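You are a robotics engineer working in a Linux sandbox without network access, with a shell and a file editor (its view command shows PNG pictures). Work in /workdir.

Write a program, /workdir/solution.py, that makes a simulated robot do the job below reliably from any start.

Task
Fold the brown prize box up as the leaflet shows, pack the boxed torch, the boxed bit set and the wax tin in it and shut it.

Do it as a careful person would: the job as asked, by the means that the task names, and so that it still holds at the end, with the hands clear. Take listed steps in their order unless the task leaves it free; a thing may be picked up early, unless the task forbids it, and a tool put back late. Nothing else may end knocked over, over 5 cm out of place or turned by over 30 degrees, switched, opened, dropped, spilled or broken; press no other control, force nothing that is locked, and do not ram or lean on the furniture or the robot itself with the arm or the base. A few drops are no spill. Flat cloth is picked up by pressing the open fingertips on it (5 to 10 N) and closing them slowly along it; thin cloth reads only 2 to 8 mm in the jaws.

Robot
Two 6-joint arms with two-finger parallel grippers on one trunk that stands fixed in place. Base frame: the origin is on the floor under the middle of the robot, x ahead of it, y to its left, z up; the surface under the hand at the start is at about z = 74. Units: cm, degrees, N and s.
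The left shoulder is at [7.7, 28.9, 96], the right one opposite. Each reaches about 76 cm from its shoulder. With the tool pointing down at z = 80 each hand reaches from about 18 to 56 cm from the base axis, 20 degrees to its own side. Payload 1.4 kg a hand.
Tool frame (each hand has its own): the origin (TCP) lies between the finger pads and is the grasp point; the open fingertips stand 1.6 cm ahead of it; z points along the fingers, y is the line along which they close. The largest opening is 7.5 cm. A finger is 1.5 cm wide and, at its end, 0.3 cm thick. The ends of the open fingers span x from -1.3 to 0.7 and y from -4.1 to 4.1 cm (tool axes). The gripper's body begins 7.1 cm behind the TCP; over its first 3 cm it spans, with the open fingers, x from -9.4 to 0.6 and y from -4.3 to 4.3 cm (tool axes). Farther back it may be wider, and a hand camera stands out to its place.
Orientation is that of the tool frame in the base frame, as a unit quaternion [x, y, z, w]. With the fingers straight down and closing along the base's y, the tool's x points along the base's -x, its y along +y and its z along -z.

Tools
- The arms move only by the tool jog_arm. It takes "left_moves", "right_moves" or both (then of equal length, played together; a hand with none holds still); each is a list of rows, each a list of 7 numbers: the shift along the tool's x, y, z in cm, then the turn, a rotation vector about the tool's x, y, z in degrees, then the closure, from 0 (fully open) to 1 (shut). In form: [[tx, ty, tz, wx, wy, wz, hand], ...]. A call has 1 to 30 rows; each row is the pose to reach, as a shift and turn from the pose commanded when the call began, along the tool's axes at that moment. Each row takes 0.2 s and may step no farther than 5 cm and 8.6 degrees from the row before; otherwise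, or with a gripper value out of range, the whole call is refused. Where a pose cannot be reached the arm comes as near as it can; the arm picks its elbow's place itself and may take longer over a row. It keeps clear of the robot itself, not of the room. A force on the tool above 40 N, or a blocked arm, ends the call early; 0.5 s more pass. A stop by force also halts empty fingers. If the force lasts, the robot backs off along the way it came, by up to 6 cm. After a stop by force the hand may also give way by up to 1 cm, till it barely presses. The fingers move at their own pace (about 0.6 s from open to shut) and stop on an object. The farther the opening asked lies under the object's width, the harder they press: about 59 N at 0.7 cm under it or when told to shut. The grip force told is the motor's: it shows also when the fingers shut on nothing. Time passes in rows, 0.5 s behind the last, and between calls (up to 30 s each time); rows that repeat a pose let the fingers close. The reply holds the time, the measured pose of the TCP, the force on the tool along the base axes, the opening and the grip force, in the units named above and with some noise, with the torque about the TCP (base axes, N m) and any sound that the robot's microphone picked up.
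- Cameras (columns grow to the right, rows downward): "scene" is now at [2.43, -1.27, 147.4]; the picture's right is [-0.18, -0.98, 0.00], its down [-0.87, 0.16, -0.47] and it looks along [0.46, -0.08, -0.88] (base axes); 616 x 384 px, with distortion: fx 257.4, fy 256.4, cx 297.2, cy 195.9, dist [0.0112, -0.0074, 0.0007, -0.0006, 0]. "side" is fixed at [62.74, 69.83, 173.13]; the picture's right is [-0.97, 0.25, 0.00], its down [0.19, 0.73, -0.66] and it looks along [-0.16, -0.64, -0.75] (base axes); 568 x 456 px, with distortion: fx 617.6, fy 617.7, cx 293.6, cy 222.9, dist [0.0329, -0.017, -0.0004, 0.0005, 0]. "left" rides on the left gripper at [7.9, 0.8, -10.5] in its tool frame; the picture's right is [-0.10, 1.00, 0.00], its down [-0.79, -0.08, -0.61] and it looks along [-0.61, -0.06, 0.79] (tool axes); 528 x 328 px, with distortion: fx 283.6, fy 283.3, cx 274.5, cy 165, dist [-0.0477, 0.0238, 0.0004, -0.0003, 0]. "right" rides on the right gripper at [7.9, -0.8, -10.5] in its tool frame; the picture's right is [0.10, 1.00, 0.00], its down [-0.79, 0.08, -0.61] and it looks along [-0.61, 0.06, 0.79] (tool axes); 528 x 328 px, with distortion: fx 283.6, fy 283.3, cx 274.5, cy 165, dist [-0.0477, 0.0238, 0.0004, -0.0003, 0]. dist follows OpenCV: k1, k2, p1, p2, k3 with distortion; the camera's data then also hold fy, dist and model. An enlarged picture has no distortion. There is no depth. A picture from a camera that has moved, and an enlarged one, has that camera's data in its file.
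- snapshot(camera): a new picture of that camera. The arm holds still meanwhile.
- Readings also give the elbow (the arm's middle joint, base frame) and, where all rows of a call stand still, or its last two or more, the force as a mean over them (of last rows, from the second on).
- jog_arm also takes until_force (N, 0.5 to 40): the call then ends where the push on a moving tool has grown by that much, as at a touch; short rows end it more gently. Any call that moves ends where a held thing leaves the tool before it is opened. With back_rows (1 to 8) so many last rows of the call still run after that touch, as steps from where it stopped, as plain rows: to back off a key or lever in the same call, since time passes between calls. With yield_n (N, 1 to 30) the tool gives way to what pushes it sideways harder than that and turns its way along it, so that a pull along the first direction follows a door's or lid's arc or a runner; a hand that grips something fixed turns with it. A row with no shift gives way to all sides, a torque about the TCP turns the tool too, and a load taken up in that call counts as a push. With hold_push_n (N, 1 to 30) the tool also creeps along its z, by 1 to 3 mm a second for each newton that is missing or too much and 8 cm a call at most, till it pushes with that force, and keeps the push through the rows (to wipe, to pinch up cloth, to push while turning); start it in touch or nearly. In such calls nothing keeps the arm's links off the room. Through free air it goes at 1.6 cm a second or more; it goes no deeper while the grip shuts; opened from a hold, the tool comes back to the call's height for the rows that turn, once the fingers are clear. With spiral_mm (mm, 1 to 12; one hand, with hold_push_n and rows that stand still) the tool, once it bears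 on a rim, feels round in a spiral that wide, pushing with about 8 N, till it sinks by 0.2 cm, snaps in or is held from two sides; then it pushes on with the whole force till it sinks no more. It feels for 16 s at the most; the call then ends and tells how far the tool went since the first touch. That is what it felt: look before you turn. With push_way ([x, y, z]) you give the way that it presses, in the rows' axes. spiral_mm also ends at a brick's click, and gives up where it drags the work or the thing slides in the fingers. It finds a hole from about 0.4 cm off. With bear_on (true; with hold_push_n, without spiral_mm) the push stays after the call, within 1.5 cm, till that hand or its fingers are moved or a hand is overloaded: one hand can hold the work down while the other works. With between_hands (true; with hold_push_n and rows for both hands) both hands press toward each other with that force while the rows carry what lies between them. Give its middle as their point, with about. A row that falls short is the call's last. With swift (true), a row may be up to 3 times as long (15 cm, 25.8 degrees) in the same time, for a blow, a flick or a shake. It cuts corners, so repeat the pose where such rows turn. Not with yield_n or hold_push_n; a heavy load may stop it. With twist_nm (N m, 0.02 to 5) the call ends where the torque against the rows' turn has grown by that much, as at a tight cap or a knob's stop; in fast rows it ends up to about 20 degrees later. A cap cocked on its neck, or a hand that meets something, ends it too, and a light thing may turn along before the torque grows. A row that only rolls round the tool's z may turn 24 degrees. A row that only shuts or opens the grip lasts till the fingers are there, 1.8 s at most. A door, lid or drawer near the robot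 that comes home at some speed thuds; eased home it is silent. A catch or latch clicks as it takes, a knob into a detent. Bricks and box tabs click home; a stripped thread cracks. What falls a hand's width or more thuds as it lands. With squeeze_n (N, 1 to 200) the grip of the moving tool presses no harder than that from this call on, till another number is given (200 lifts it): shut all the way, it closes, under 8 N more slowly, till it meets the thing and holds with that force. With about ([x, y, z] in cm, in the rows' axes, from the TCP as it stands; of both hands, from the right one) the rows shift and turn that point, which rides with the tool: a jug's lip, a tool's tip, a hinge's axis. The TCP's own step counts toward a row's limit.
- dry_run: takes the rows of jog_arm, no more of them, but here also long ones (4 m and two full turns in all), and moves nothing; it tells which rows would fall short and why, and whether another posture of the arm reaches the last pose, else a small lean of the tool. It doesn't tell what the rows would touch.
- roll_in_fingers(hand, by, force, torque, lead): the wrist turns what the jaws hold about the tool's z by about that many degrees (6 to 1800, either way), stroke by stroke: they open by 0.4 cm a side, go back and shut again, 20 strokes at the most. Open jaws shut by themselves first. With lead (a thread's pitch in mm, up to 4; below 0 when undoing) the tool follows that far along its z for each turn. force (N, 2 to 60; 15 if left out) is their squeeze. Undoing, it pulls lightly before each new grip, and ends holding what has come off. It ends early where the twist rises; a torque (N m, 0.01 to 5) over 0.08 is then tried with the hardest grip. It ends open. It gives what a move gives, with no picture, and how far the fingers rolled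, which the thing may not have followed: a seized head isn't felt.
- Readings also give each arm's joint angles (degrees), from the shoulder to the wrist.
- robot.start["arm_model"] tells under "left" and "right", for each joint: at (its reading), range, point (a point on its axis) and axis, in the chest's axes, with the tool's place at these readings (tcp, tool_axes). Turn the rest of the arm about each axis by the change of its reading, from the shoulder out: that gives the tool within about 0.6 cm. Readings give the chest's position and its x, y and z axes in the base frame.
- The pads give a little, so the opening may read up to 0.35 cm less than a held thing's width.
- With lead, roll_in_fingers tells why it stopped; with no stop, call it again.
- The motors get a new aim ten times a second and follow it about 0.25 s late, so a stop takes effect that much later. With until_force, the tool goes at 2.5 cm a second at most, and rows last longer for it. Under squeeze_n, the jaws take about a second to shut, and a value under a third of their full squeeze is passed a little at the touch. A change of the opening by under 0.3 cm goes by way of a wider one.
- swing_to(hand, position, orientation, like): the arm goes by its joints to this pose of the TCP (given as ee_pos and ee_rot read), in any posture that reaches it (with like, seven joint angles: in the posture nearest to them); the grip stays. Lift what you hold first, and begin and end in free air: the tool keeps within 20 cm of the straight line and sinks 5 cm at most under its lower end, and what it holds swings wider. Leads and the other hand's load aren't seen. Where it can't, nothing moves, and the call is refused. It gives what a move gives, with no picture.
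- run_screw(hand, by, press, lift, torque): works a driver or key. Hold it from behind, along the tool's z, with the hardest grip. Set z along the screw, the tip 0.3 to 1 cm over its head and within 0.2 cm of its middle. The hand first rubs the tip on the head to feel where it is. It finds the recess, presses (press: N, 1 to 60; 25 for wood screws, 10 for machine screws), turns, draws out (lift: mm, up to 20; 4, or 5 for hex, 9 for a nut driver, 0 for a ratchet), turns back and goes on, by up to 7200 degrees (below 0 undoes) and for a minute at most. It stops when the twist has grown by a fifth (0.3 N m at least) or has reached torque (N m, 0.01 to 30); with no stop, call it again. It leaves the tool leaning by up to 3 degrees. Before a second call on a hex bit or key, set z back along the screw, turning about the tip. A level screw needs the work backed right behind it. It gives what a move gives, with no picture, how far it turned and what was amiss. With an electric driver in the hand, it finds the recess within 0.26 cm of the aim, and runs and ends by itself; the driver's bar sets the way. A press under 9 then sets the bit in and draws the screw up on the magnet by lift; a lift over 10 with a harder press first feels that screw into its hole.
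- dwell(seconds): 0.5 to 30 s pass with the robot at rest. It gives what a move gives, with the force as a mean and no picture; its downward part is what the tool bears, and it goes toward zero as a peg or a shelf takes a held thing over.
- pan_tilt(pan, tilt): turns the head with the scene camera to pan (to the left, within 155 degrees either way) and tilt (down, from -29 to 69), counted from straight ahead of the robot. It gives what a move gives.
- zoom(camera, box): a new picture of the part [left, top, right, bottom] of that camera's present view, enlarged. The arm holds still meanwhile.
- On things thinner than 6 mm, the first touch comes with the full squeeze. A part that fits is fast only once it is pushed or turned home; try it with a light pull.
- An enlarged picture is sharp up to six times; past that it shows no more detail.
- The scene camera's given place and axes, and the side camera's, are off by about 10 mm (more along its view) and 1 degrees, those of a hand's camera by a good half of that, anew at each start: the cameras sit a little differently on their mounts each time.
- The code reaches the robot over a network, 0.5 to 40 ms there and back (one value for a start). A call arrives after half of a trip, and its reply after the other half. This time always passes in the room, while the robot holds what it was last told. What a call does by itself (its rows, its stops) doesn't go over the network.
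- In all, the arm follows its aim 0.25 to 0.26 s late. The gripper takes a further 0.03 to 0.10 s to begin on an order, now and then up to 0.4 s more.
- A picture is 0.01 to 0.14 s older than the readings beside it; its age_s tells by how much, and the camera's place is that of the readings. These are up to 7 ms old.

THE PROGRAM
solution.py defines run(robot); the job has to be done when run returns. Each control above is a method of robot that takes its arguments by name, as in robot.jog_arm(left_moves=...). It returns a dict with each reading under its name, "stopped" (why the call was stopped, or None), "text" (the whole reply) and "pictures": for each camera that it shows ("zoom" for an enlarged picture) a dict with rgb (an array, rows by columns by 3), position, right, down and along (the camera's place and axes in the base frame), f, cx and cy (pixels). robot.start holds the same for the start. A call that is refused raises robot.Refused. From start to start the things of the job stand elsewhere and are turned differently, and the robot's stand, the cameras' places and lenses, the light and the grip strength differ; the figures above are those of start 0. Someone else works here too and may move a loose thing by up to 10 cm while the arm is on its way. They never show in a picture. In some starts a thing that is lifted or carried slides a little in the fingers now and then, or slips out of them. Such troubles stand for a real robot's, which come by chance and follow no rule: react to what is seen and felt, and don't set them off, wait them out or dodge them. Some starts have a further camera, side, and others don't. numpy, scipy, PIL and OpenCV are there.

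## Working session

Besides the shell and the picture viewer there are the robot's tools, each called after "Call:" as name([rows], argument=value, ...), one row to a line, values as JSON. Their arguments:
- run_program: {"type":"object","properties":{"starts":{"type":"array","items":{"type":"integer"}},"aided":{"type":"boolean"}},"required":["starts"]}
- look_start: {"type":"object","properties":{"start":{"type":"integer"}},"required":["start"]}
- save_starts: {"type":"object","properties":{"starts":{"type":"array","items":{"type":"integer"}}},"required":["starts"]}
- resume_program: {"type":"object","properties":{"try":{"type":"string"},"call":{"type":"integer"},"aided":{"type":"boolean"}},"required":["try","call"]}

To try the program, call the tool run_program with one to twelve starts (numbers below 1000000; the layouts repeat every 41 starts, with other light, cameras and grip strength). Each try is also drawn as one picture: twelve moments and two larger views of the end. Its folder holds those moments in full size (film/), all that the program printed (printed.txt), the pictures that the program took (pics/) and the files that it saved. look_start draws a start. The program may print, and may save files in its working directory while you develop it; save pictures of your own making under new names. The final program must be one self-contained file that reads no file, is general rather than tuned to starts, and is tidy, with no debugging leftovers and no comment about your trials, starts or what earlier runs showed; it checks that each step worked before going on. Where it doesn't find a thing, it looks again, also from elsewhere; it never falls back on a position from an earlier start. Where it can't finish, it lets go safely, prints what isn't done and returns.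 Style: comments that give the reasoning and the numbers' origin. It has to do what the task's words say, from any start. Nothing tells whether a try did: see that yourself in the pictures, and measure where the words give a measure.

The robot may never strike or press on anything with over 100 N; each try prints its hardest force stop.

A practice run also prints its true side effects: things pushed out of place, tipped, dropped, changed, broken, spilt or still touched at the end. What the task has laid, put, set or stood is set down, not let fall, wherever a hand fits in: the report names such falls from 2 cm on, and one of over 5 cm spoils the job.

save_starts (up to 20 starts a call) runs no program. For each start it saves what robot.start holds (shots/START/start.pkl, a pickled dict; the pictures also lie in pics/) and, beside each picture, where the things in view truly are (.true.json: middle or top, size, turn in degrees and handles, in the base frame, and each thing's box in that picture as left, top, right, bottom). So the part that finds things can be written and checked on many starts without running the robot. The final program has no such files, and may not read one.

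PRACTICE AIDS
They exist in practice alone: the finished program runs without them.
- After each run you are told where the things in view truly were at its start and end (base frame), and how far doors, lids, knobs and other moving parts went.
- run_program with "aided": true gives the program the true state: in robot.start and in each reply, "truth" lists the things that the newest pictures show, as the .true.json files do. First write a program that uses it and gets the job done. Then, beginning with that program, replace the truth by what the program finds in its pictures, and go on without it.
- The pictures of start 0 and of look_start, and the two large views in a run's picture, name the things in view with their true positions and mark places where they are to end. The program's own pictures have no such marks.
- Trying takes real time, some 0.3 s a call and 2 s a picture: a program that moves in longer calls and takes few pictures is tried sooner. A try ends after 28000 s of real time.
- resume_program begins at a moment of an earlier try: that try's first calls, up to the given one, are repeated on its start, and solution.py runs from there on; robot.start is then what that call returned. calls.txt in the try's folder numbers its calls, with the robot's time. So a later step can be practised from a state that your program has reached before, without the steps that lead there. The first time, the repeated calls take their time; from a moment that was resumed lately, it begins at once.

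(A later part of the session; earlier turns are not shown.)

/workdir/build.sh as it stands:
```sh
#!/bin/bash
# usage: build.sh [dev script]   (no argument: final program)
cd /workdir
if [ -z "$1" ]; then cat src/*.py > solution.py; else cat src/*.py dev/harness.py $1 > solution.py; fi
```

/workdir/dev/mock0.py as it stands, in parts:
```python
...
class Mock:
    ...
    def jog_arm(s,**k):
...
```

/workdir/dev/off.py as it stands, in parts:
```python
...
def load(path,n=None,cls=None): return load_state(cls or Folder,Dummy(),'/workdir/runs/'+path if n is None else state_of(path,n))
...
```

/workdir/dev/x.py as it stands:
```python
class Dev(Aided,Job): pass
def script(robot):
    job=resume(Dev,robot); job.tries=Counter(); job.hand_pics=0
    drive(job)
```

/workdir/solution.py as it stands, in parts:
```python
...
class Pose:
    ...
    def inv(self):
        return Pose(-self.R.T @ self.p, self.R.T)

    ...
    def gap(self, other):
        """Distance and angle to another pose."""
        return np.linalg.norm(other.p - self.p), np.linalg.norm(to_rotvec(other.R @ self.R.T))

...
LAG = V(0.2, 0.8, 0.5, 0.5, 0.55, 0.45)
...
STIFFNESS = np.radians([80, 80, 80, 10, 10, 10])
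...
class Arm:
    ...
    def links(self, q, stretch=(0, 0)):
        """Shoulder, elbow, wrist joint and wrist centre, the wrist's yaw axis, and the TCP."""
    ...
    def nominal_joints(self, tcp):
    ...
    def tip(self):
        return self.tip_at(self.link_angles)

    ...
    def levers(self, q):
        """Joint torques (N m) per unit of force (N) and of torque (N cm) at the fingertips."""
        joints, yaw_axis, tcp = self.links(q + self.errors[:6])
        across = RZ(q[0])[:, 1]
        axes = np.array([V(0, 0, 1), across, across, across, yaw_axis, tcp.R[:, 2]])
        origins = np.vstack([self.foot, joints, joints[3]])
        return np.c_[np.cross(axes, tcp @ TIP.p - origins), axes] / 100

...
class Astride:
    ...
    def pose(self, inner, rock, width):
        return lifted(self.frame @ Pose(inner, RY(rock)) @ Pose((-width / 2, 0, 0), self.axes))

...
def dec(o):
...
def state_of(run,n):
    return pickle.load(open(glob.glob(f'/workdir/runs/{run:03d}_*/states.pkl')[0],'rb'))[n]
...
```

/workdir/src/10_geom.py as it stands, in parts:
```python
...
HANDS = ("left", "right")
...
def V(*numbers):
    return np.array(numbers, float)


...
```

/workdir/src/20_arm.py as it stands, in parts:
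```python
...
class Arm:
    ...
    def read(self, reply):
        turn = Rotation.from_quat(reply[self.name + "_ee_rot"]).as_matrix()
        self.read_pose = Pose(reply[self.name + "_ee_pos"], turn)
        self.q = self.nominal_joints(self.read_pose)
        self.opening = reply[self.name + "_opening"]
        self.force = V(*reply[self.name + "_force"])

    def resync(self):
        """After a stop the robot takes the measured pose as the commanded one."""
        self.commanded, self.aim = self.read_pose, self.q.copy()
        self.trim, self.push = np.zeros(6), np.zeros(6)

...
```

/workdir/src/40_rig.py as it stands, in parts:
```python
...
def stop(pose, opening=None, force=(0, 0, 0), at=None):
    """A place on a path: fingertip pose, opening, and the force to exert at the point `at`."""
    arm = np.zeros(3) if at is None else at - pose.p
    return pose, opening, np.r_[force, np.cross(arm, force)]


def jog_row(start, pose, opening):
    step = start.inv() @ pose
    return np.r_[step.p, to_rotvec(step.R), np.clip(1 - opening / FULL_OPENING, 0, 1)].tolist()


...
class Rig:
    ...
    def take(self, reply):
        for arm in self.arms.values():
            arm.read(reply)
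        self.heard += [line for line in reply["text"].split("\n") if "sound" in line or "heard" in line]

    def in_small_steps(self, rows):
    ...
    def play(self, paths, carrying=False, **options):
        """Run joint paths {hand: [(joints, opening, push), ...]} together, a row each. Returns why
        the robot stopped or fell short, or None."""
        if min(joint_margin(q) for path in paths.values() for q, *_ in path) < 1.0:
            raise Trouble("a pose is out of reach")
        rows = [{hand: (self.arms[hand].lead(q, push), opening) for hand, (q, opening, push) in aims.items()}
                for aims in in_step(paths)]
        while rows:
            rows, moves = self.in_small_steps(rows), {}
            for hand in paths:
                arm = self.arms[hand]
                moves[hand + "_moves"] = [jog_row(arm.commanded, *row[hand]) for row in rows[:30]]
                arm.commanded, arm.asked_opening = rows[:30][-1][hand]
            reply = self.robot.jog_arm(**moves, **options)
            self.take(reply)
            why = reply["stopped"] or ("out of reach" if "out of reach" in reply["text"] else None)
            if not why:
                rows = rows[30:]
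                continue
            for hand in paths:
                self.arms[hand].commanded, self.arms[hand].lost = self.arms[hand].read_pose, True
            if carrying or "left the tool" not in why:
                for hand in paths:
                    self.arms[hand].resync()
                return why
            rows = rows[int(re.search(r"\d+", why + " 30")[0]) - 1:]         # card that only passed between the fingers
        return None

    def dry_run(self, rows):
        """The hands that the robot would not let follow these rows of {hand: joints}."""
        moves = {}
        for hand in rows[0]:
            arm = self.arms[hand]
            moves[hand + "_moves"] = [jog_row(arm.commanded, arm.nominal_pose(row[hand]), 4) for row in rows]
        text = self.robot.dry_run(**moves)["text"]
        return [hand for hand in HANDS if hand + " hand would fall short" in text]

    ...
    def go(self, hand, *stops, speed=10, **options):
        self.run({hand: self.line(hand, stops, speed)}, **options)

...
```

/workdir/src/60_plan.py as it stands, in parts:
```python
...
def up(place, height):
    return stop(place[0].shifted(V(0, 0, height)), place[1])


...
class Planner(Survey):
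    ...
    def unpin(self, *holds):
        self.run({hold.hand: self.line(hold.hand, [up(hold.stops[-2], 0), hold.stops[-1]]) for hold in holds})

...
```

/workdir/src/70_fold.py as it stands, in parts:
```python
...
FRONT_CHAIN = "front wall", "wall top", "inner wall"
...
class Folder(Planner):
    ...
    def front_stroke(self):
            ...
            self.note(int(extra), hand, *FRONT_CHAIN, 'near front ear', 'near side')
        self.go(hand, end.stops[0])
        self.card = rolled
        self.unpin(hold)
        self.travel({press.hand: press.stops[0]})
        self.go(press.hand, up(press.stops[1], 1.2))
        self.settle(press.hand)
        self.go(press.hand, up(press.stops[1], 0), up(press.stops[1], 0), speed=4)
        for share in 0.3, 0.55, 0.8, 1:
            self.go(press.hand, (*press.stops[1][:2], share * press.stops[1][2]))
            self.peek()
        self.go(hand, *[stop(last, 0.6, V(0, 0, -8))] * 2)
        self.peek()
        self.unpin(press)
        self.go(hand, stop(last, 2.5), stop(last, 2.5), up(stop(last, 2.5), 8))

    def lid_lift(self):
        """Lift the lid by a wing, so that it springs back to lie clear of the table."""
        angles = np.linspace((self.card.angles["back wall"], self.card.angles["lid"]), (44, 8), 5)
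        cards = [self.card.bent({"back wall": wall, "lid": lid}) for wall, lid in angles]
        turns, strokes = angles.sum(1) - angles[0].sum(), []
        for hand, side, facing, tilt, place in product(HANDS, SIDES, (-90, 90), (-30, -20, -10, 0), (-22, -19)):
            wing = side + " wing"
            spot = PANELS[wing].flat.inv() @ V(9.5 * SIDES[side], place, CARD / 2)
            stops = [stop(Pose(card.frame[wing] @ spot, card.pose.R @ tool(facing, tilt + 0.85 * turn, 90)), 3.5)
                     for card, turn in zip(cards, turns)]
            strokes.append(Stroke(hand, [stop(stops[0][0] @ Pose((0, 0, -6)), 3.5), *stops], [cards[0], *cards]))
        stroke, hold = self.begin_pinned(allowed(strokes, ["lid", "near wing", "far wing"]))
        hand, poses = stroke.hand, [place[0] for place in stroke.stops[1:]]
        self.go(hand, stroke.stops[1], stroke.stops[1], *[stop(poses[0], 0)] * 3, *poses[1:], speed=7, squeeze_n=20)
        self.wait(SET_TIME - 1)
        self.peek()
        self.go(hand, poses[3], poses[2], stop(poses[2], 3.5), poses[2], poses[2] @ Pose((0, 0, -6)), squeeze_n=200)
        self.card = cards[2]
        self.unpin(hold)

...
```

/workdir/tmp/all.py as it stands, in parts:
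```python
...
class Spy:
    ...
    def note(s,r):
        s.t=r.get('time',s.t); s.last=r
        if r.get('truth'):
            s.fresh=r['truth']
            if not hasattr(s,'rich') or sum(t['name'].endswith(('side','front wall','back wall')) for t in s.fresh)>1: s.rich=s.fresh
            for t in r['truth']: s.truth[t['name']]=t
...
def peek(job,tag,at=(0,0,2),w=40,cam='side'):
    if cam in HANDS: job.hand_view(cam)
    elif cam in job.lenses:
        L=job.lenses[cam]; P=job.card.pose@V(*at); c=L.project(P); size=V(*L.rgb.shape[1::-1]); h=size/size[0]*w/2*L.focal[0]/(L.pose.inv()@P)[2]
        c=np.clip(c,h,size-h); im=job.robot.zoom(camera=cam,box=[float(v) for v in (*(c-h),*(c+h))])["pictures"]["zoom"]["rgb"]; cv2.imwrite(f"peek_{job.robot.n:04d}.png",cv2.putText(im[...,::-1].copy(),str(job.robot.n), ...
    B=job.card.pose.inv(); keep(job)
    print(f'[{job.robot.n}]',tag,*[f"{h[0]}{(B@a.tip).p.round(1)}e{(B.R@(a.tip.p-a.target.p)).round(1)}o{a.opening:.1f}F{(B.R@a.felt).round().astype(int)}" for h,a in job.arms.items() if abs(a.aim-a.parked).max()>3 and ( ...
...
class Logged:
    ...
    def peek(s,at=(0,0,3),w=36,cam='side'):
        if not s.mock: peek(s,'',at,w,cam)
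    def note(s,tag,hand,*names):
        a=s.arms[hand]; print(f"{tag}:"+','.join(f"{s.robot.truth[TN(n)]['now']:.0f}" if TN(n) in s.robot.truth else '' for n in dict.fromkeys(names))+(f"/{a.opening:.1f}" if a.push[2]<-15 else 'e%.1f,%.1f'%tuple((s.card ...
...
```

View /workdir/tmp/rect.png

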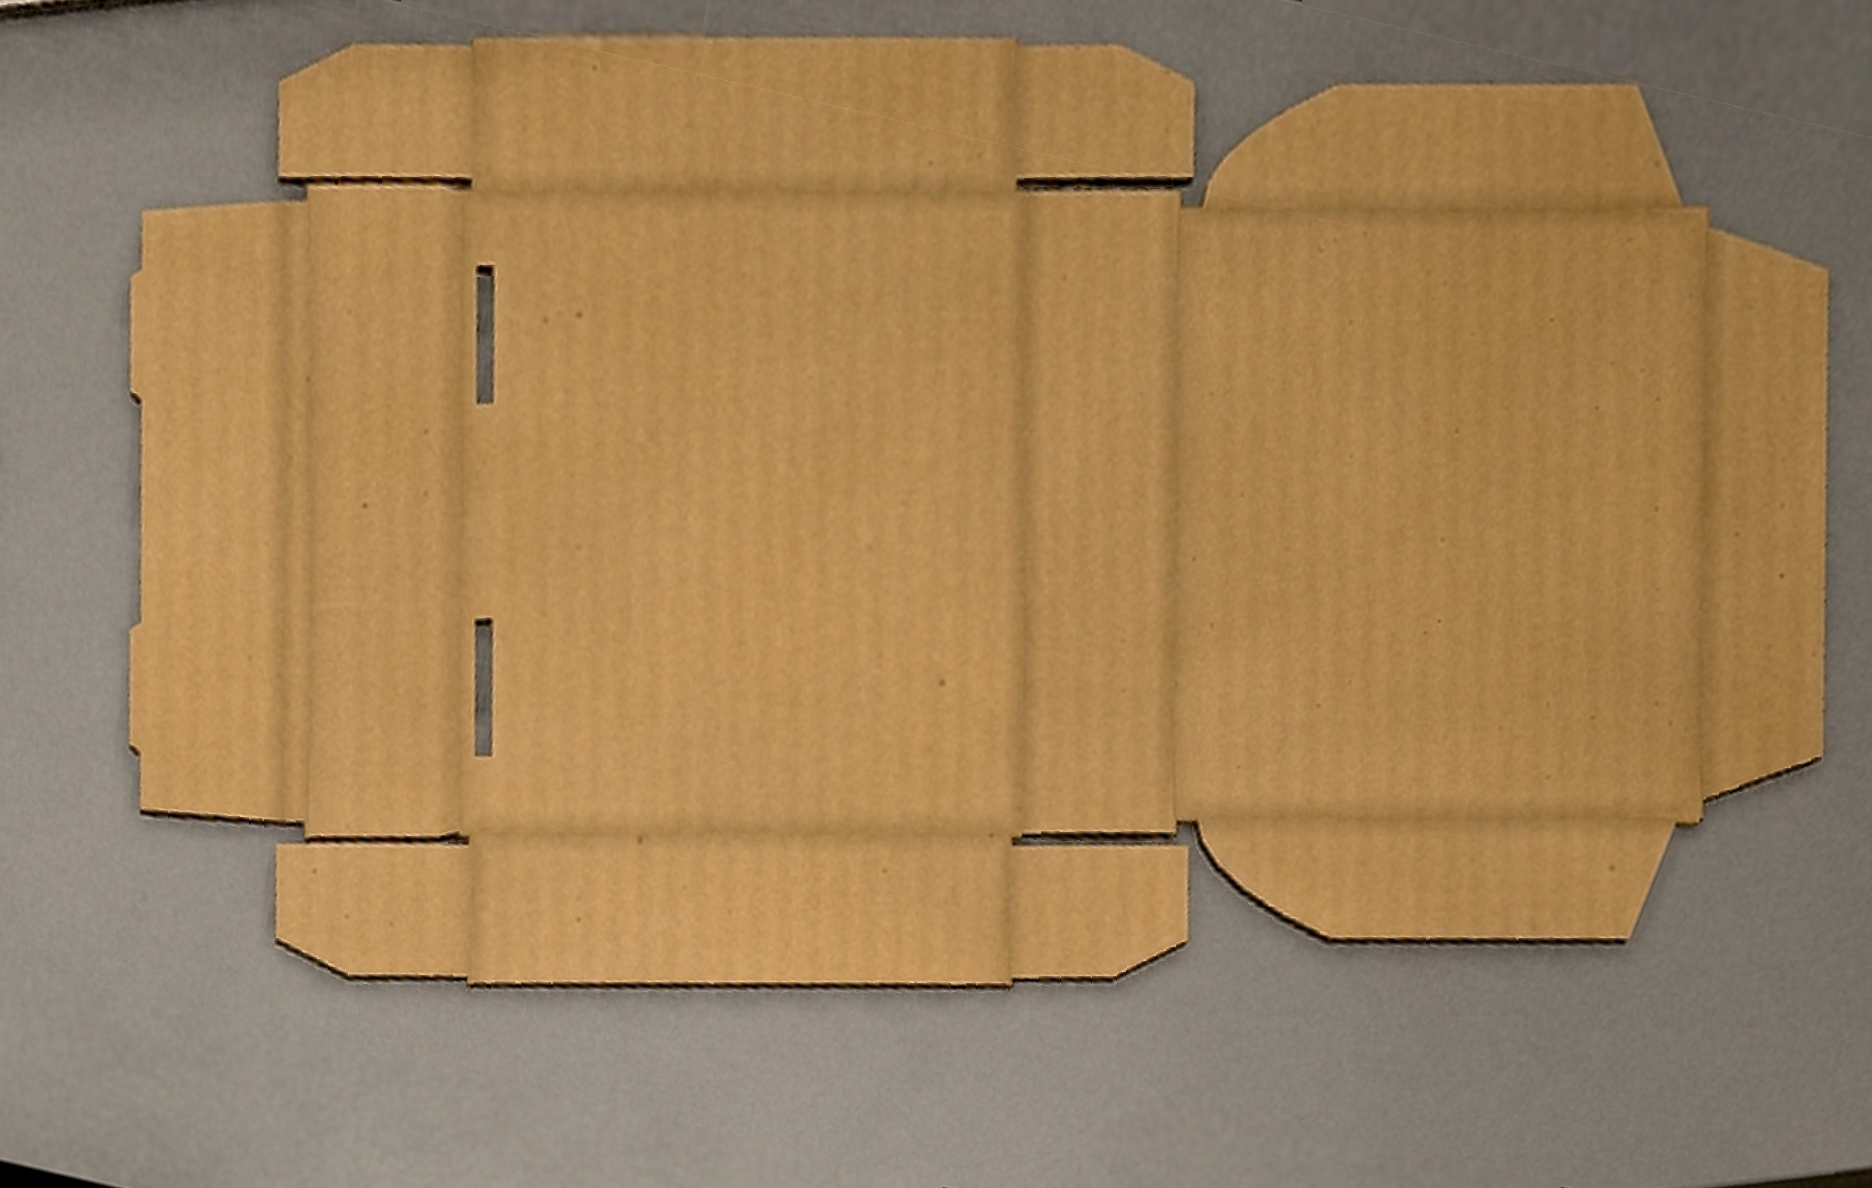

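```bash
cd /workdir; cat > tmp/st.py <<'E'
import sys; sys.path.insert(0,'/workdir')
from solution import *
run_=int(sys.argv[1]); S=pickle.load(open(glob.glob(f'/workdir/runs/{run_:03d}_*/states.pkl')[0],'rb'))
for n in map(int,sys.argv[2:]):
    d=dec(S[n]['state']); T=S[n]['truth']; B=d['card'].pose.inv()
    print(n,*[f"{h[0]}{(B@a.tip).p.round(2)} x{(B.R@a.tip.R[:,0]).round(2)} z{(B.R@a.tip.R[:,2]).round(2)} o{a.opening:.2f} F{(B.R@a.felt).round(1)}" for h,a in d['arms'].items()],T['brown prize box']['foot_top_z'])
E
python tmp/st.py 58 286 293 296 298 300 302
```

```text
286 l[-6.23  7.22  1.93] x[-0.94 -0.01 -0.34] z[ 0.34 -0.01 -0.94] o1.18 F[-0.6  0.5 -4. ] r[7.28 7.21 6.09] x[-0.37  0.87  0.31] z[-0.12  0.29 -0.95] o0.00 F[-0.   1.2 -2.9] [74.0, 74.3]
293 l[-6.02  7.28  2.  ] x[-0.94 -0.01 -0.35] z[ 0.35 -0.01 -0.94] o1.15 F[-1.   0.4 -4. ] r[7.21 7.04 4.43] x[-0.38  0.88  0.3 ] z[-0.12  0.28 -0.95] o0.00 F[ -0.2   0.9 -10.4] [74.0, 74.3]
296 l[-5.94  7.32  2.01] x[-0.94 -0.01 -0.35] z[ 0.35 -0.01 -0.94] o1.14 F[-1.2  0.4 -3.7] r[7.23 6.83 4.24] x[-0.38  0.88  0.29] z[-0.12  0.27 -0.96] o0.00 F[ -0.2   1.1 -17.1] [74.0, 74.3]
298 l[-5.95  7.33  2.01] x[-0.94 -0.01 -0.35] z[ 0.35 -0.01 -0.94] o1.10 F[-1.2  0.4 -3.6] r[7.21 6.6  3.87] x[-0.38  0.88  0.28] z[-0.12  0.25 -0.96] o0.00 F[ -0.3   1.1 -23.7] [74.0, 74.3]
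300 l[-5.95  7.34  2.01] x[-0.94 -0.01 -0.35] z[ 0.35 -0.01 -0.94] o1.10 F[-1.2  0.4 -3.6] r[6.96 6.47 3.42] x[-0.38  0.88  0.28] z[-0.13  0.25 -0.96] o0.00 F[ -0.6   0.7 -28.9] [74.0, 74.3]
302 l[-5.94  7.39  1.99] x[-0.94 -0.01 -0.35] z[ 0.35 -0.   -0.94] o0.88 F[-1.   0.2 -4.3] r[6.96 6.49 3.42] x[-0.38  0.88  0.28] z[-0.13  0.25 -0.96] o0.00 F[ -0.6   0.7 -28.8] [74.0, 74.4]
```

```bash
cd /workdir; python - <<'E'
import cv2,numpy as np
ims=[cv2.resize(np.clip(cv2.imread(f'runs/058_start16/peek_{n:04d}.png')[250:330,120:210]*2.0,0,255).astype('uint8'),None,fx=4,fy=4,interpolation=cv2.INTER_CUBIC) for n in (293,298,300)]
cv2.imwrite('tmp/m.png',np.hstack(ims))
E
```

```text
(no output)
```

View /workdir/tmp/m.png

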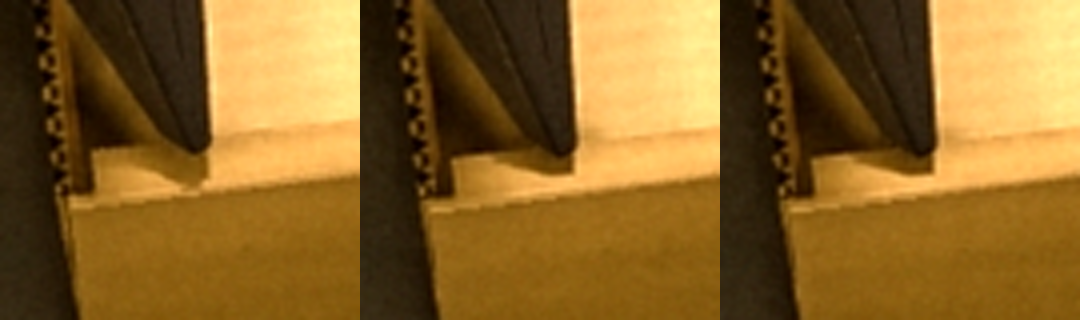

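```bash
cd /workdir; cat > tmp/st2.py <<'E'
import sys; sys.path.insert(0,'/workdir')
from solution import *
run_=int(sys.argv[1]); S=pickle.load(open(glob.glob(f'/workdir/runs/{run_:03d}_*/states.pkl')[0],'rb'))
for n in map(int,sys.argv[2:]):
    d=dec(S[n]['state']); T=S[n]['truth']; B=d['card'].pose.inv()
    print(n,*[f"{h[0]} F{a.force} held{(a.nominal_joints(a.commanded)-a.q).round(1)}" for h,a in d['arms'].items()],d['arms']['right'].q.round(1))
E
python tmp/st2.py 58 286 293 296 298 300 302
```

```text
286 l F[ 3.1 -3.5  4.8] held[-0.4  1.2  1.4  1.8  0.4 -0.2] r F[0.8 0.1 2.5] held[ 0.3  0.9  0.6 -0.5 -0.6  0.6] [19.  51.1 73.7 53.6 21.1 89.9]
293 l F[ 0.1  0.4 -0.1] held[-0.5  1.3  1.3  1.9 -0.1 -0.1] r F[-4.5 -2.  11.8] held[ 0.2  3.3  1.9 -0.8 -4.8 -0.1] [19.1 52.6 74.6 51.5 20.4 89.8]
296 l F[0.  0.4 0.1] held[-0.6  1.3  1.3  2.  -0.1 -0.2] r F[-5.2 -2.1 17.2] held[ 0.3  5.4  3.  -1.2 -8.2 -0. ] [19.1 52.7 74.6 51.6 19.8 89.7]
298 l F[-0.6  0.3 -0.4] held[-0.6  1.3  1.2  2.  -0.1 -0.2] r F[-3.5 -0.7 25.1] held[  0.3   7.1   4.2  -1.6 -11.5   0.1] [19.1 53.1 74.4 51.7 19.1 89.5]
300 l F[-0.2 -0.6 -0.2] held[-0.6  1.3  1.2  2.1 -0.1 -0.3] r F[-0.4  1.  28.4] held[  0.3   8.4   4.8  -1.8 -14.6   0.2] [19.  53.6 74.7 51.7 19.  89.5]
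302 l F[0.7 1.5 0.6] held[-0.6  1.2  1.5  1.7 -0.4 -0.2] r F[-1.2  1.  27.9] held[  0.3   8.4   4.9  -1.8 -14.6   0.1] [19.1 53.6 74.7 51.7 19.  89.5]
```

```bash
cd /workdir; python - <<'E'
p='src/40_rig.py'; s=open(p).read()
a=s.index('        while rows:\n'); b=s.index('    def dry_run')
s=s[:a]+'''        while rows:
            rows, moves = self.in_small_steps(rows), {}
            for hand in rows[0]:
                arm = self.arms[hand]
                moves[hand + "_moves"] = [jog_row(arm.commanded, *row[hand]) for row in rows[:30]]
                arm.commanded, arm.asked_opening = rows[:30][-1][hand]
            reply = self.robot.jog_arm(**moves, **options)
            self.take(reply)
            why = reply["stopped"] or ("out of reach" if "out of reach" in reply["text"] else None)
            if not why:
                rows = rows[30:]
            elif carrying or "left the tool" not in why:
                for hand in HANDS if reply["stopped"] else paths:
                    self.arms[hand].resync()
                return why
            else:           # card only passed between the fingers: both hands take up their work again
                still = {hand: (arm.commanded, arm.asked_opening) for hand, arm in self.arms.items()}
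                rows = [{**still, **row} for row in rows[int(re.search(r"\\d+", why + " 1")[0]) - 1:]]
                for arm in self.arms.values():
                    arm.commanded, arm.lost = arm.read_pose, True
        return None

'''+s[b:]
open(p,'w').write(s)
p='src/20_arm.py'; s=open(p).read()
s=s.replace('''        self.commanded, self.aim = self.read_pose, self.q.copy()
''','''        self.commanded, self.aim, self.lost = self.read_pose, self.q.copy(), True
''')
open(p,'w').write(s)
p='src/70_fold.py'; s=open(p).read()
a=s.index('        for share in 0.3, 0.55'); b=s.index('    def lid_lift')
s=s[:a]+'''        for share in 0.55, 0.8, 1:
            self.go(press.hand, (*press.stops[1][:2], share * press.stops[1][2]))
            self.note(share, hand, *FRONT_CHAIN)
        for o in 1.3, 1.7, 1.2, 0.8, 1.3, 0.9, 0.5:
            self.go(hand, *[stop(last, o, V(0, 0, -4))] * 2)
            self.note((o, self.arms[hand].opening, self.robot.last[hand + '_gripper_force']), hand, *FRONT_CHAIN)
        self.peek()
        self.go(hand, stop(last, 2.5), stop(last, 2.5))
        self.note('open', hand, *FRONT_CHAIN)
        self.go(hand, up(stop(last, 2.5), 8))
        self.note('off', hand, *FRONT_CHAIN)
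        self.unpin(press)

'''+s[b:]
open(p,'w').write(s)
E
./build.sh dev/x.py; python -c "import solution"
```

```text
(no output)
```

Call:
resume_program(try="runs/045_start16", call=240, aided=true)

```text
start 16: the program ran to its end; ended at 714 s after 145 calls; force stops 1, the hardest at 41 N; side effects: none; picture: runs/059_start16/film.png
truly, at the start (base frame, cm): brown prize box middle [40.1, -11.9, 74.1], turned -177.0 degrees; boxed torch middle [54.6, 19.0, 75.3], turned -179.0 degrees; brown prize box inside top [40.1, -12.1, 74.3], turned -177.0 degrees; boxed bit set middle [30.2, 15.0, 75.0], turned -155.0 degrees; wax tin middle [40.4, 21.6, 75.0], turned 174.0 degrees; brown prize box right side middle [29.4, -12.4, 74.1], turned to 0.0 degrees (shut 90.0, open 0.0); brown prize box right front ear middle [29.0, -2.5, 74.1], turned to -0.0 degrees (shut 90.0, open 0.0); brown prize box right back ear middle [29.8, -22.0, 74.1], turned to 0.0 degrees (shut 90.0, open 0.0); brown prize box front wall middle [39.7, -2.2, 74.1], turned to -0.0 degrees (shut 90.0, open 0.0); steel ball middle [37.3, 32.0, 75.9], turned -90.0 degrees; brown prize box wall top middle [39.5, 0.2, 74.1], turned to 0.0 degrees (shut 90.0, open 0.0); brown prize box inner wall middle [39.4, 2.5, 74.1], turned to 0.0 degrees (shut 90.0, open 0.0); steel ball middle [37.3, 36.0, 75.9], turned -90.0 degrees; brown prize box back wall middle [40.5, -21.6, 74.1], turned to -0.0 degrees (shut 90.0, open 0.0); teal cell middle [41.5, 33.8, 75.7], turned -90.0 degrees; thumb nut middle [30.2, 39.5, 74.6], turned -90.0 degrees
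truly, at the end (base frame, cm): brown prize box middle [39.2, -11.4, 74.2], turned 177.0 degrees; boxed torch middle [54.6, 19.0, 75.3], turned -179.0 degrees; brown prize box inside top [39.2, -11.6, 74.3], turned 177.0 degrees; boxed bit set middle [30.2, 15.0, 75.0], turned -155.0 degrees; wax tin middle [40.4, 21.6, 75.0], turned 174.0 degrees; thumb nut middle [30.2, 39.5, 74.6], turned -90.0 degrees; thumb nut middle [30.2, 45.5, 74.6], turned -90.0 degrees; steel ball middle [37.3, 40.0, 75.9], turned -90.0 degrees; steel ball middle [37.3, 36.0, 75.9], turned -90.0 degrees; steel ball middle [37.3, 44.0, 75.9], turned -90.0 degrees; steel ball middle [37.3, 32.0, 75.9], turned -90.0 degrees; brown prize box right lid wing middle [28.6, -30.1, 74.6], turned to 17.4 degrees (shut 90.0, open 0.0); brown prize box lid flap middle [37.8, -39.1, 74.2], turned to 0.3 degrees (shut 90.0, open 0.0); teal cell middle [41.5, 42.2, 75.7], turned -90.0 degrees; teal cell middle [41.5, 33.8, 75.7], turned -90.0 degrees; brown prize box lid middle [38.3, -30.3, 74.2], turned to -0.0 degrees (shut 90.0, open 0.0)
truly, parts that move: brown prize box right side turns from 90 (shut) to 0 (open) degrees: 0 at the start, 0 to 89.2 on the way, 88.9 at the end; brown prize box right front ear turns from 90 (shut) to 0 (open) degrees: -0 at the start, -0 to 96.9 on the way, 89.5 at the end; brown prize box right back ear turns from 90 (shut) to 0 (open) degrees: 0 at the start, -0.1 to 142.1 on the way, 81.6 at the end; brown prize box front wall turns from 90 (shut) to 0 (open) degrees: -0 at the start, -0 to 92.4 on the way, 89.3 at the end; brown prize box wall top turns from 90 (shut) to 0 (open) degrees: 0 at the start, 0 to 90.8 on the way, 89.1 at the end; brown prize box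 inner wall turns from 90 (shut) to 0 (open) degrees: 0 at the start, 0 to 123.1 on the way, 89.9 at the end; brown prize box back wall turns from 90 (shut) to 0 (open) degrees: -0 at the start, -0.4 to 0.2 on the way, -0 at the end; brown prize box right lid wing turns from 90 (shut) to 0 (open) degrees: 0.2 at the start, 0.2 to 38.6 on the way, 17.4 at the end
3,-0.8 (1.7, 1.73, 0.0):90,70,106e-0.5,-0.8 (1.2, 1.23, 0.1):90,70,106e-0.4,-0.8 (0.8, 0.91, 6.9):90,73,107e-0.4,-0.8   >>[303] heard: click, click
(1.3, 1.31, 0.1):91,87,94e-0.4,-0.8 (0.9, 0.94, 6.5):91,88,93e-0.4,-0.8 (0.5, 0.9, 33.9):90,88,92e-0.4,-0.8 [306]  l[-6.8  7.7  1.5]e[-0.5  0.4 -0.8]o0.9F[0 0 1] (39.2,-11.5,-2.5) wt=88 iw=92 nfe=90 ffe=90
open:91,90,91e-0.3,-0.5   >>[308] left hand out of reach, approached as far as the arm can: row 3 (row 3: the arm would meet the other arm; short by 1.7 cm and 0.0 degrees)
TROUBLE a move was stopped (out of reach)
[309]  l[-6.5  7.3  6.3]e[ 0.  0. -0.]o2.5F[0 0 0] (39.2,-11.5,-2.5) wt=90 iw=91 nfe=90 ffe=90
  >>[310] left hand out of reach, approached as far as the arm can: row 1 (row 1: the arm would meet the other arm; short by 0.9 cm and 1.0 degrees)
  >>[311] left hand out of reach, approached as far as the arm can: row 1 (row 1: the arm would meet the other arm; short by 2.1 cm and 1.0 degrees)
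[318 582s] (38.3,-11.7,-1.3) wt=89 iw=90
bend near back ear <0.74 r[-10 -11]z[-3 -1] l[-4  3]z[2 2]> held:142e-0.4,-0.6 [324]  r[-6.1 -6.3  1.6]e[-0.6 -0.4 -0.4]o0.0F[ 1  3 -7] (39.3,-11.4,-2.8) nbe=142
[328 606s] (38.3,-11.7,-1.3) nbe=82
bend far back ear <0.72 r[ 10 -10]z[ 0 -3] l[-4  3]z[-2  2]> held:142e0.2,-0.3 [334]  r[ 6.2 -5.3  2.1]e[0.3 0.2 0.1]o0.0F[0 1 0] (39.4,-11.5,-2.9) fbe=142
[338 631s] (38.3,-11.7,-1.4) fbe=82
lift near wing <1.00 r[ -8 -19]z[-1  0]> | sq:0/6.9 -1:4/6.9 4:14/6.8 9:25/6.7 | sq:9/6.8 4:23/6.7 11:38/6.4 [357 665s] (38.2,-11.7,-1.3) nW=18
scoop near wing <0.71 r[-10 -21]z[-4 -3] l[  0 -14]z[-3  5]>   >>[363] stopped in row 7 (right hand): the force on the tool passed its limit at 41 N (the readings are from after the stop); the commanded pose is now the me
TROUBLE a move was stopped (stopped in row 7 (right hand): the force on the tool passed its limit 
[364]  l[  0.2 -14.2   0.8]e[0.2 0.1 0.1]o0.0F[0 0 0] r[-10.8 -20.6   1. ]e[-0. -0.  0.]o3.1F[0 0 0] (39.3,-11.5,-2.8) 
[372 691s] (38.2,-11.7,-1.4) 
scoop near wing <0.71 r[-10 -21]z[-4 -3] l[  0 -13]z[-3  5]>   >>[376] stopped in row 11 (left hand): the arm was blocked (hand on something outside); the commanded pose is now the measured one
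TROUBLE a move was stopped (stopped in row 11 (left hand): the arm was blocked (hand on something 
[377]  l[  0.1 -14.    0.8]e[0.2 0.1 0.1]o0.0F[0 0 0] r[-10.6 -20.7   5.4]e[0. 0. 0.]o3.0F[0 0 0] (39.3,-11.5,-2.8) 
[385 714s] (38.2,-11.7,-1.3) 
HALT scoop the near wing
end call 385 t 714.4 cpu 9
```

```bash
cd /workdir; head -8 runs/059_start16/printed.txt | tail -5 | cut -c1-420; cat > tmp/st2.py <<'E'
import sys; sys.path.insert(0,'/workdir')
from solution import *
run_=int(sys.argv[1]); S=pickle.load(open(glob.glob(f'/workdir/runs/{run_:03d}_*/states.pkl')[0],'rb'))
for n in map(int,sys.argv[2:]):
    d=dec(S[n]['state']); T=S[n]['truth']; B=d['card'].pose.inv()
    print(n,*[f"{h[0]} F{a.force.round()} q{a.q.round()} held{(a.nominal_joints(a.commanded)-a.q).round(1)} gap{a.commanded.gap(a.read_pose).round(1)} r{np.linalg.norm((a.links(a.q)[0][3]-a.foot)[:2]):.0f}" for h,a in d['arms'].items()])
E
python tmp/st2.py 59 361 362 363 375 376 | sed 's/  */ /g'
```

```text
roll front wall <0.67 l[-6  7]z[-3  0] r[7 7]z[ 1 -3]> <0.83 l[-6 13]z[0 6] r[-4 -4]z[-2 -5]> :92,4,56,97e0.2,0.0 0:92,5,69,95,73e-0.0,0.1 4:92,8,84,97,76/3.6 6:90,13,110,90,80/3.4 5:89,22,112,89,82/2.9 3:89,29,116,89,84/2.3 2:90,37,118,90,85e0.4,-0.3   >>[291] stopped in row 1 (left hand): the held thing left the tool; the commanded pose is now the measured one
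0.55:90,51,121e-0.1,-0.6 0.8:90,54,120e-0.1,-0.6   >>[297] stopped in row 2 (left hand): the held thing left the tool; the commanded pose is now the measured one
1:90,70,107e-0.0,-0.7 (1.3, 1.33, 0.5):90,70,106e-0.3,-0.8 (1.7, 1.73, 0.0):90,70,106e-0.5,-0.8 (1.2, 1.23, 0.1):90,70,106e-0.4,-0.8 (0.8, 0.91, 6.9):90,73,107e-0.4,-0.8   >>[303] heard: click, click
(1.3, 1.31, 0.1):91,87,94e-0.4,-0.8 (0.9, 0.94, 6.5):91,88,93e-0.4,-0.8 (0.5, 0.9, 33.9):90,88,92e-0.4,-0.8 [306]  l[-6.8  7.7  1.5]e[-0.5  0.4 -0.8]o0.9F[0 0 1] (39.2,-11.5,-2.5) wt=88 iw=92 nfe=90 ffe=90
open:91,90,91e-0.3,-0.5   >>[308] left hand out of reach, approached as far as the arm can: row 3 (row 3: the arm would meet the other arm; short by 1.7 cm and 0.0 degrees)Traceback (most recent call last):
  File "/workdir/tmp/st2.py", line 6, in <module>
    print(n,*[f"{h[0]} F{a.force.round()} q{a.q.round()} held{(a.nominal_joints(a.commanded)-a.q).round(1)} gap{a.commanded.gap(a.read_pose).round(1)} r{np.linalg.norm((a.links(a.q)[0][3]-a.foot)[:2]):.0f}" for h,a in d['arms'].items()])
                                                                                                                ^^^^^^^^^^^^^^^^^^^^^^^^^^^^^^^^^^
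AttributeError: 'tuple' object has no attribute 'round'. Did you mean: 'count'?
```

```bash
cd /workdir; sed -i 's/a.commanded.gap(a.read_pose).round(1)/V(*a.commanded.gap(a.read_pose)).round(1)/' tmp/st2.py; python tmp/st2.py 59 361 362 363 376 | sed 's/  */ /g'; python - <<'E'
import sys; sys.path.insert(0,'/workdir')
from solution import *
# phantom force vs wrist radius over all recent runs (no push)
R=[]
for f in sorted(glob.glob('/workdir/runs/0[3-5]*/states.pkl')):
    for n,d in pickle.load(open(f,'rb')).items():
        for h,a in d['state']['arms'].items():
            a=dec(a)
            if not np.any(getattr(a,'push',0)):
                J=a.levers(a.q); J=J*V(1,1,1,100,100,100)
                amp=np.linalg.norm(np.linalg.inv(J)[:3]*(STIFFNESS*LAG),axis=0).sum()
                R.append((np.linalg.norm((a.links(a.q)[0][3]-a.foot)[:2]),amp,np.linalg.norm(a.force),*a.q))
R=np.array(R)
for lo,hi in zip([0,10,12,15,20,25,30,40],[10,12,15,20,25,30,40,999]):
    m=(R[:,1]>=lo)&(R[:,1]<hi)
    if m.any(): print(lo,hi,m.sum(),np.percentile(R[m,2],[50,95,100]).round(1),R[m,0].min().round(),R[m,5].min().round())
E
```

```text
361 l F[-4. 7. 15.] q[-58. 70. 53. 16. -3. -44.] held[-0.8 6.5 3.9 9.9 0.1 1.4] gap[13.8 20.4] r55 r F[0. 0. 4.] q[-39. -1. 160. 8. 29. 56.] held[-0.2 0.4 0.1 -0.1 0.5 0.2] gap[0.1 0.8] r18
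362 l F[-2. 4. 16.] q[-58. 70. 53. 16. -3. -43.] held[-0.8 6.5 3.9 10.1 0.2 1.3] gap[13.8 20.5] r55 r F[-0. 0. 5.] q[-39. 14. 162. -8. 29. 55.] held[-0.2 0.3 0.2 -0.3 0.6 -0.2] gap[0.1 0.6] r18
363 l F[1. 0. 1.] q[-58. 69. 53. 13. -2. -43.] held[-1.2 7. 3.8 12.3 -0.2 1.3] gap[15.3 23.3] r56 r F[-0. -2. 0.] q[-39. 16. 161. -7. 29. 57.] held[ 2.1 1.7 -3.6 -17. -0.5 2.6] gap[ 8. 17.7] r18
376 l F[-1. 2. 1.] q[-58. 69. 54. 13. -2. -43.] held[-1.3 7.2 3.5 12.3 -0.3 1.4] gap[15.1 23. ] r56 r F[ 0. 0. -0.] q[-39. -1. 160. 9. 29. 56.] held[-0.4 0.3 0.6 -0.8 0.7 0.4] gap[0.2 1. ] r18
0 10 336 [ 3.6  6.8 14.9] 26.0 90.0
10 12 951 [ 2.4  6.8 12.8] 19.0 69.0
12 15 73 [ 4.4 13.9 14.8] 17.0 55.0
15 20 39 [ 4.1 13.2 18.1] 50.0 46.0
20 25 15 [ 4.9 14.7 16. ] 51.0 40.0
25 30 2 [13.2 15.9 16.2] 54.0 33.0
30 40 2 [10.1 12.8 13.1] 53.0 29.0
```

```bash
cd /workdir; python - <<'E'
import sys; sys.path.insert(0,'/workdir')
from solution import *
R=[]
for f in sorted(glob.glob('/workdir/runs/0[2-5]*/states.pkl')):
    pr=open(f.replace('states.pkl','printed.txt')).read()
    for l in pr.split('>>')[1:]:
        if 'blocked' in l[:120] or 'passed its limit' in l[:120]: print(f[14:17],l[:90].strip())
    for n,d in pickle.load(open(f,'rb')).items():
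        for h,a in d['state']['arms'].items():
            a=dec(a)
            if np.any(getattr(a,'push',0)) and len(a.push)==6:
                J=a.levers(a.q); J=J*V(1,1,1,100,100,100)
                amp=np.linalg.norm(np.linalg.inv(J)[:3]*(STIFFNESS*LAG),axis=0).sum()
                R.append((int(f[14:17]),n,amp,np.linalg.norm(a.force),np.linalg.norm(a.push[:3]),np.linalg.norm(a.push[:2]),*a.commanded.gap(a.read_pose),a.q[2],*abs(a.nominal_joints(a.commanded)-a.q)[1:5]))
R=np.array(R)
print('run n amp F push lat gap ang elbow held1..4')
def show(M):
    seen=set()
    for r in M:
        k=(round(r[8]/6),round(r[6]))
        if k not in seen and len(seen)<7: seen.add(k); print(r.round(1))
show(R[np.argsort(-(R[:,3]-R[:,4]))]); print(); show(R[np.argsort(-R[:,6])]); print(); show(R[np.argsort(-R[:,7])]); print(R[(R[:,0]==59)&(R[:,1]==363)].round(1))
E
```

```text
030 [109] stopped in row 6 (left hand): the arm was blocked (hand on something outside); the c
031 [145] stopped in row 2 (right hand): the force on the tool passed its limit at 40 N (the r
032 [135] stopped in row 4 (right hand): the force on the tool passed its limit at 40 N (the r
032 [148] stopped in row 2 (right hand): the force on the tool passed its limit at 40 N (the r
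032 [162] stopped in row 19 (right hand): the arm was blocked (hand on something outside); the
032 [176] stopped in row 19 (right hand): the arm was blocked (hand on something outside); the
034 [171] stopped in row 5 (right hand): the arm was blocked (hand on something outside); the
035 [141] stopped in row 5 (right hand): the force on the tool passed its limit at 40 N (the r
041 [147] stopped in row 6 (right hand): the arm was blocked (hand on something outside); the
047 [274] stopped in row 9 (right hand): the force on the tool passed its limit at 40 N (the r
056 [283] stopped in row 1 (left hand): the arm was blocked (hand on something outside); the c
059 [363] stopped in row 7 (right hand): the force on the tool passed its limit at 41 N (the r
059 [376] stopped in row 11 (left hand): the arm was blocked (hand on something outside); the
run n amp F push lat gap ang elbow held1..4
[ 53.  252.   17.   17.6   2.7   2.5   1.5   1.4  49.3   1.6   1.7   0.5   0.6]
[ 54.  255.   11.8  15.5   3.9   2.5   1.8   2.8  70.8   0.9   0.3   2.5   1.9]
[ 48.  253.   22.7  15.    3.6   2.    1.8   5.1  39.2   2.2   1.3   3.    3.3]
[ 58.  252.   16.4  15.    3.9   2.5   1.7   1.6  50.9   1.6   0.5   1.9   1. ]
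[ 44.  146.   10.1  14.9   4.    4.    3.4   6.9  87.    1.5   0.9   7.5   1.1]
[ 47.  262.   15.9  14.7   4.    0.    1.9   1.6  52.2   1.7   0.3   2.7   0.7]
[ 51.  254.   13.9  13.    2.7   2.5   1.8   2.9  59.4   0.9   0.7   2.1   1.2]

[ 30.  109.    9.6   3.   24.    0.   17.9  30.4  96.2   7.9   5.2  17.    5.1]
[ 59.  363.   15.6   1.4  20.5   4.5  15.3  23.3  53.3   7.    3.8  12.3   0.2]
[ 56.  283.   13.9   6.8  32.7   0.   14.1  17.9  59.3  12.4   5.5   5.1  12.5]
[ 30.  108.   10.8  20.6  24.    0.   13.9  21.5  78.6   7.1   5.4   8.9   0.8]
[ 59.  362.   15.6  16.4  20.5   4.5  13.8  20.5  53.2   6.5   3.9  10.1   0.2]
[ 32.  162.    9.4   1.9  22.    2.2  13.8  25.3 102.3   5.6   4.6  14.8   1.7]
[ 41.  147.    9.2   1.2  17.8   3.   13.5  25.5 112.4   6.1   4.   13.3  10.9]

[ 30.  109.    9.6   3.   24.    0.   17.9  30.4  96.2   7.9   5.2  17.    5.1]
[ 41.  147.    9.2   1.2  17.8   3.   13.5  25.5 112.4   6.1   4.   13.3  10.9]
[ 32.  162.    9.4   1.9  22.    2.2  13.8  25.3 102.3   5.6   4.6  14.8   1.7]
[ 32.  176.    9.4   1.9  22.    2.2  13.5  24.2 101.3   5.9   4.6  13.3   2.6]
[ 59.  363.   15.6   1.4  20.5   4.5  15.3  23.3  53.3   7.    3.8  12.3   0.2]
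[ 47.  285.    9.4  16.8  19.    3.2  11.7  21.5 125.3   5.4   3.2  12.9   1. ]
[ 30.  108.   10.8  20.6  24.    0.   13.9  21.5  78.6   7.1   5.4   8.9   0.8]
[[ 59.  363.   15.6   1.4  20.5   4.5  15.3  23.3  53.3   7.    3.8  12.3   0.2]
 [ 59.  363.   13.8   1.9  12.4  11.2   8.   17.7 160.8   1.7   3.6  17.    0.5]]
```

```bash
cd /workdir; python - <<'E'
import sys; sys.path.insert(0,'/workdir')
from solution import *
for run_,n in ((31,145),(32,135),(32,148),(35,141),(47,274),(59,363),(34,171),(41,147)):
    for k in (n-1,n):
        try: d=dec(state_of(run_,k)['state'])
        except KeyError: continue
        a=d['arms']['right']
        print(run_,k,re.sub(' +',' ',f"F{a.force.round()} push{(a.tip.R.T@a.push[:3]).round()} q{a.q.round()} held{(a.nominal_joints(a.commanded)-a.q).round()} gap{V(*a.commanded.gap(a.read_pose)).round()} o{a.opening}"))
E
grep -h -B0 "stopped in row 9 (right" runs/047*/printed.txt | cut -c1-260
```

```text
31 144 F[-1. 0. 24.] push[-0. 1. 24.] q[ 45. 28. 128. 22. 2. -43.] held[-1. 5. 2. -3. 4. -1.] gap[4. 6.] o6.16
31 145 F[1. 0. 0.] push[-1. 1. 24.] q[ 44. 28. 125. 25. 1. -44.] held[-1. 6. 2. -2. 9. -1.] gap[ 5. 11.] o5.06
32 134 F[ 7. 0. 17.] push[ 0. -7. 21.] q[ 15. 43. 99. 24. -1. 106.] held[ 1. 6. 5. 7. -4. -1.] gap[11. 18.] o5.66
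32 135 F[1. 0. 1.] push[-0. -8. 19.] q[ 15. 42. 101. 19. -1. 107.] held[ 1. 2. 12. 4. -5. -2.] gap[13. 19.] o4.82
32 147 F[ 3. -2. 23.] push[ 0. -2. 22.] q[ 14. 55. 77. 48. 3. 105.] held[ 0. 7. 2. 3. -3. -0.] gap[ 9. 13.] o5.41
32 148 F[ 1. -1. 1.] push[-0. -2. 22.] q[ 13. 54. 76. 48. 4. 105.] held[ 1. 4. 9. -3. -6. 0.] gap[ 9. 12.] o4.91
35 140 F[10. 0. 16.] push[ 0. 11. 18.] q[ 32. 43. 101. 17. -7. -57.] held[ 1. 5. 4. 10. 8. 4.] gap[12. 21.] o4.13
35 141 F[ 2. -0. 1.] push[ 0. 12. 15.] q[ 32. 41. 105. 11. -11. -57.] held[ 2. 5. 7. 10. 9. 4.] gap[13. 23.] o3.95
47 273 F[-9. -2. 20.] push[-0. -6. 22.] q[ 40. 35. 113. 34. 7. -46.] held[-1. 5. 1. -6. 4. -2.] gap[3. 4.] o7.39
47 274 F[-0. 0. 1.] push[ -0. -11. 15.] q[ 32. 51. 87. 64. 18. -56.] held[ -0. 2. 2. -19. -4. -2.] gap[ 7. 16.] o2.98
59 362 F[-0. 0. 5.] push[0. 0. 0.] q[-39. 14. 162. -8. 29. 55.] held[-0. 0. 0. -0. 1. -0.] gap[0. 1.] o3.07
59 363 F[-0. -2. 0.] push[-2. 8. 9.] q[-39. 16. 161. -7. 29. 57.] held[ 2. 2. -4. -17. -0. 3.] gap[ 8. 18.] o3.07
34 170 F[ 3. 1. 14.] push[ 1. 8. 20.] q[ 33. 41. 104. 13. -8. -56.] held[1. 5. 3. 6. 6. 2.] gap[ 9. 15.] o3.58
34 171 F[-2. -3. 2.] push[ 0. 11. 17.] q[ 35. 38. 115. -4. -16. -57.] held[ 1. 6. 4. 13. 11. 5.] gap[13. 25.] o3.07
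41 146 F[ 5. -1. 16.] push[ 0. 10. 19.] q[ 31. 44. 99. 20. -6. -57.] held[1. 5. 4. 8. 7. 3.] gap[10. 19.] o3.12
41 147 F[-1. 0. -1.] push[ 0. 12. 13.] q[ 34. 40. 112. -1. -15. -56.] held[ 1. 6. 4. 13. 11. 4.] gap[13. 25.] o1.84
bend near side <1.00 r[-8  0]z[-1  0]>   >>[274] stopped in row 9 (right hand): the force on the tool passed its limit at 40 N (the readings are from after the stop); the commanded pose is now the me
TROUBLE a move was stopped (stopped in row 9 (right hand): the force on the tool passed its limit 
```

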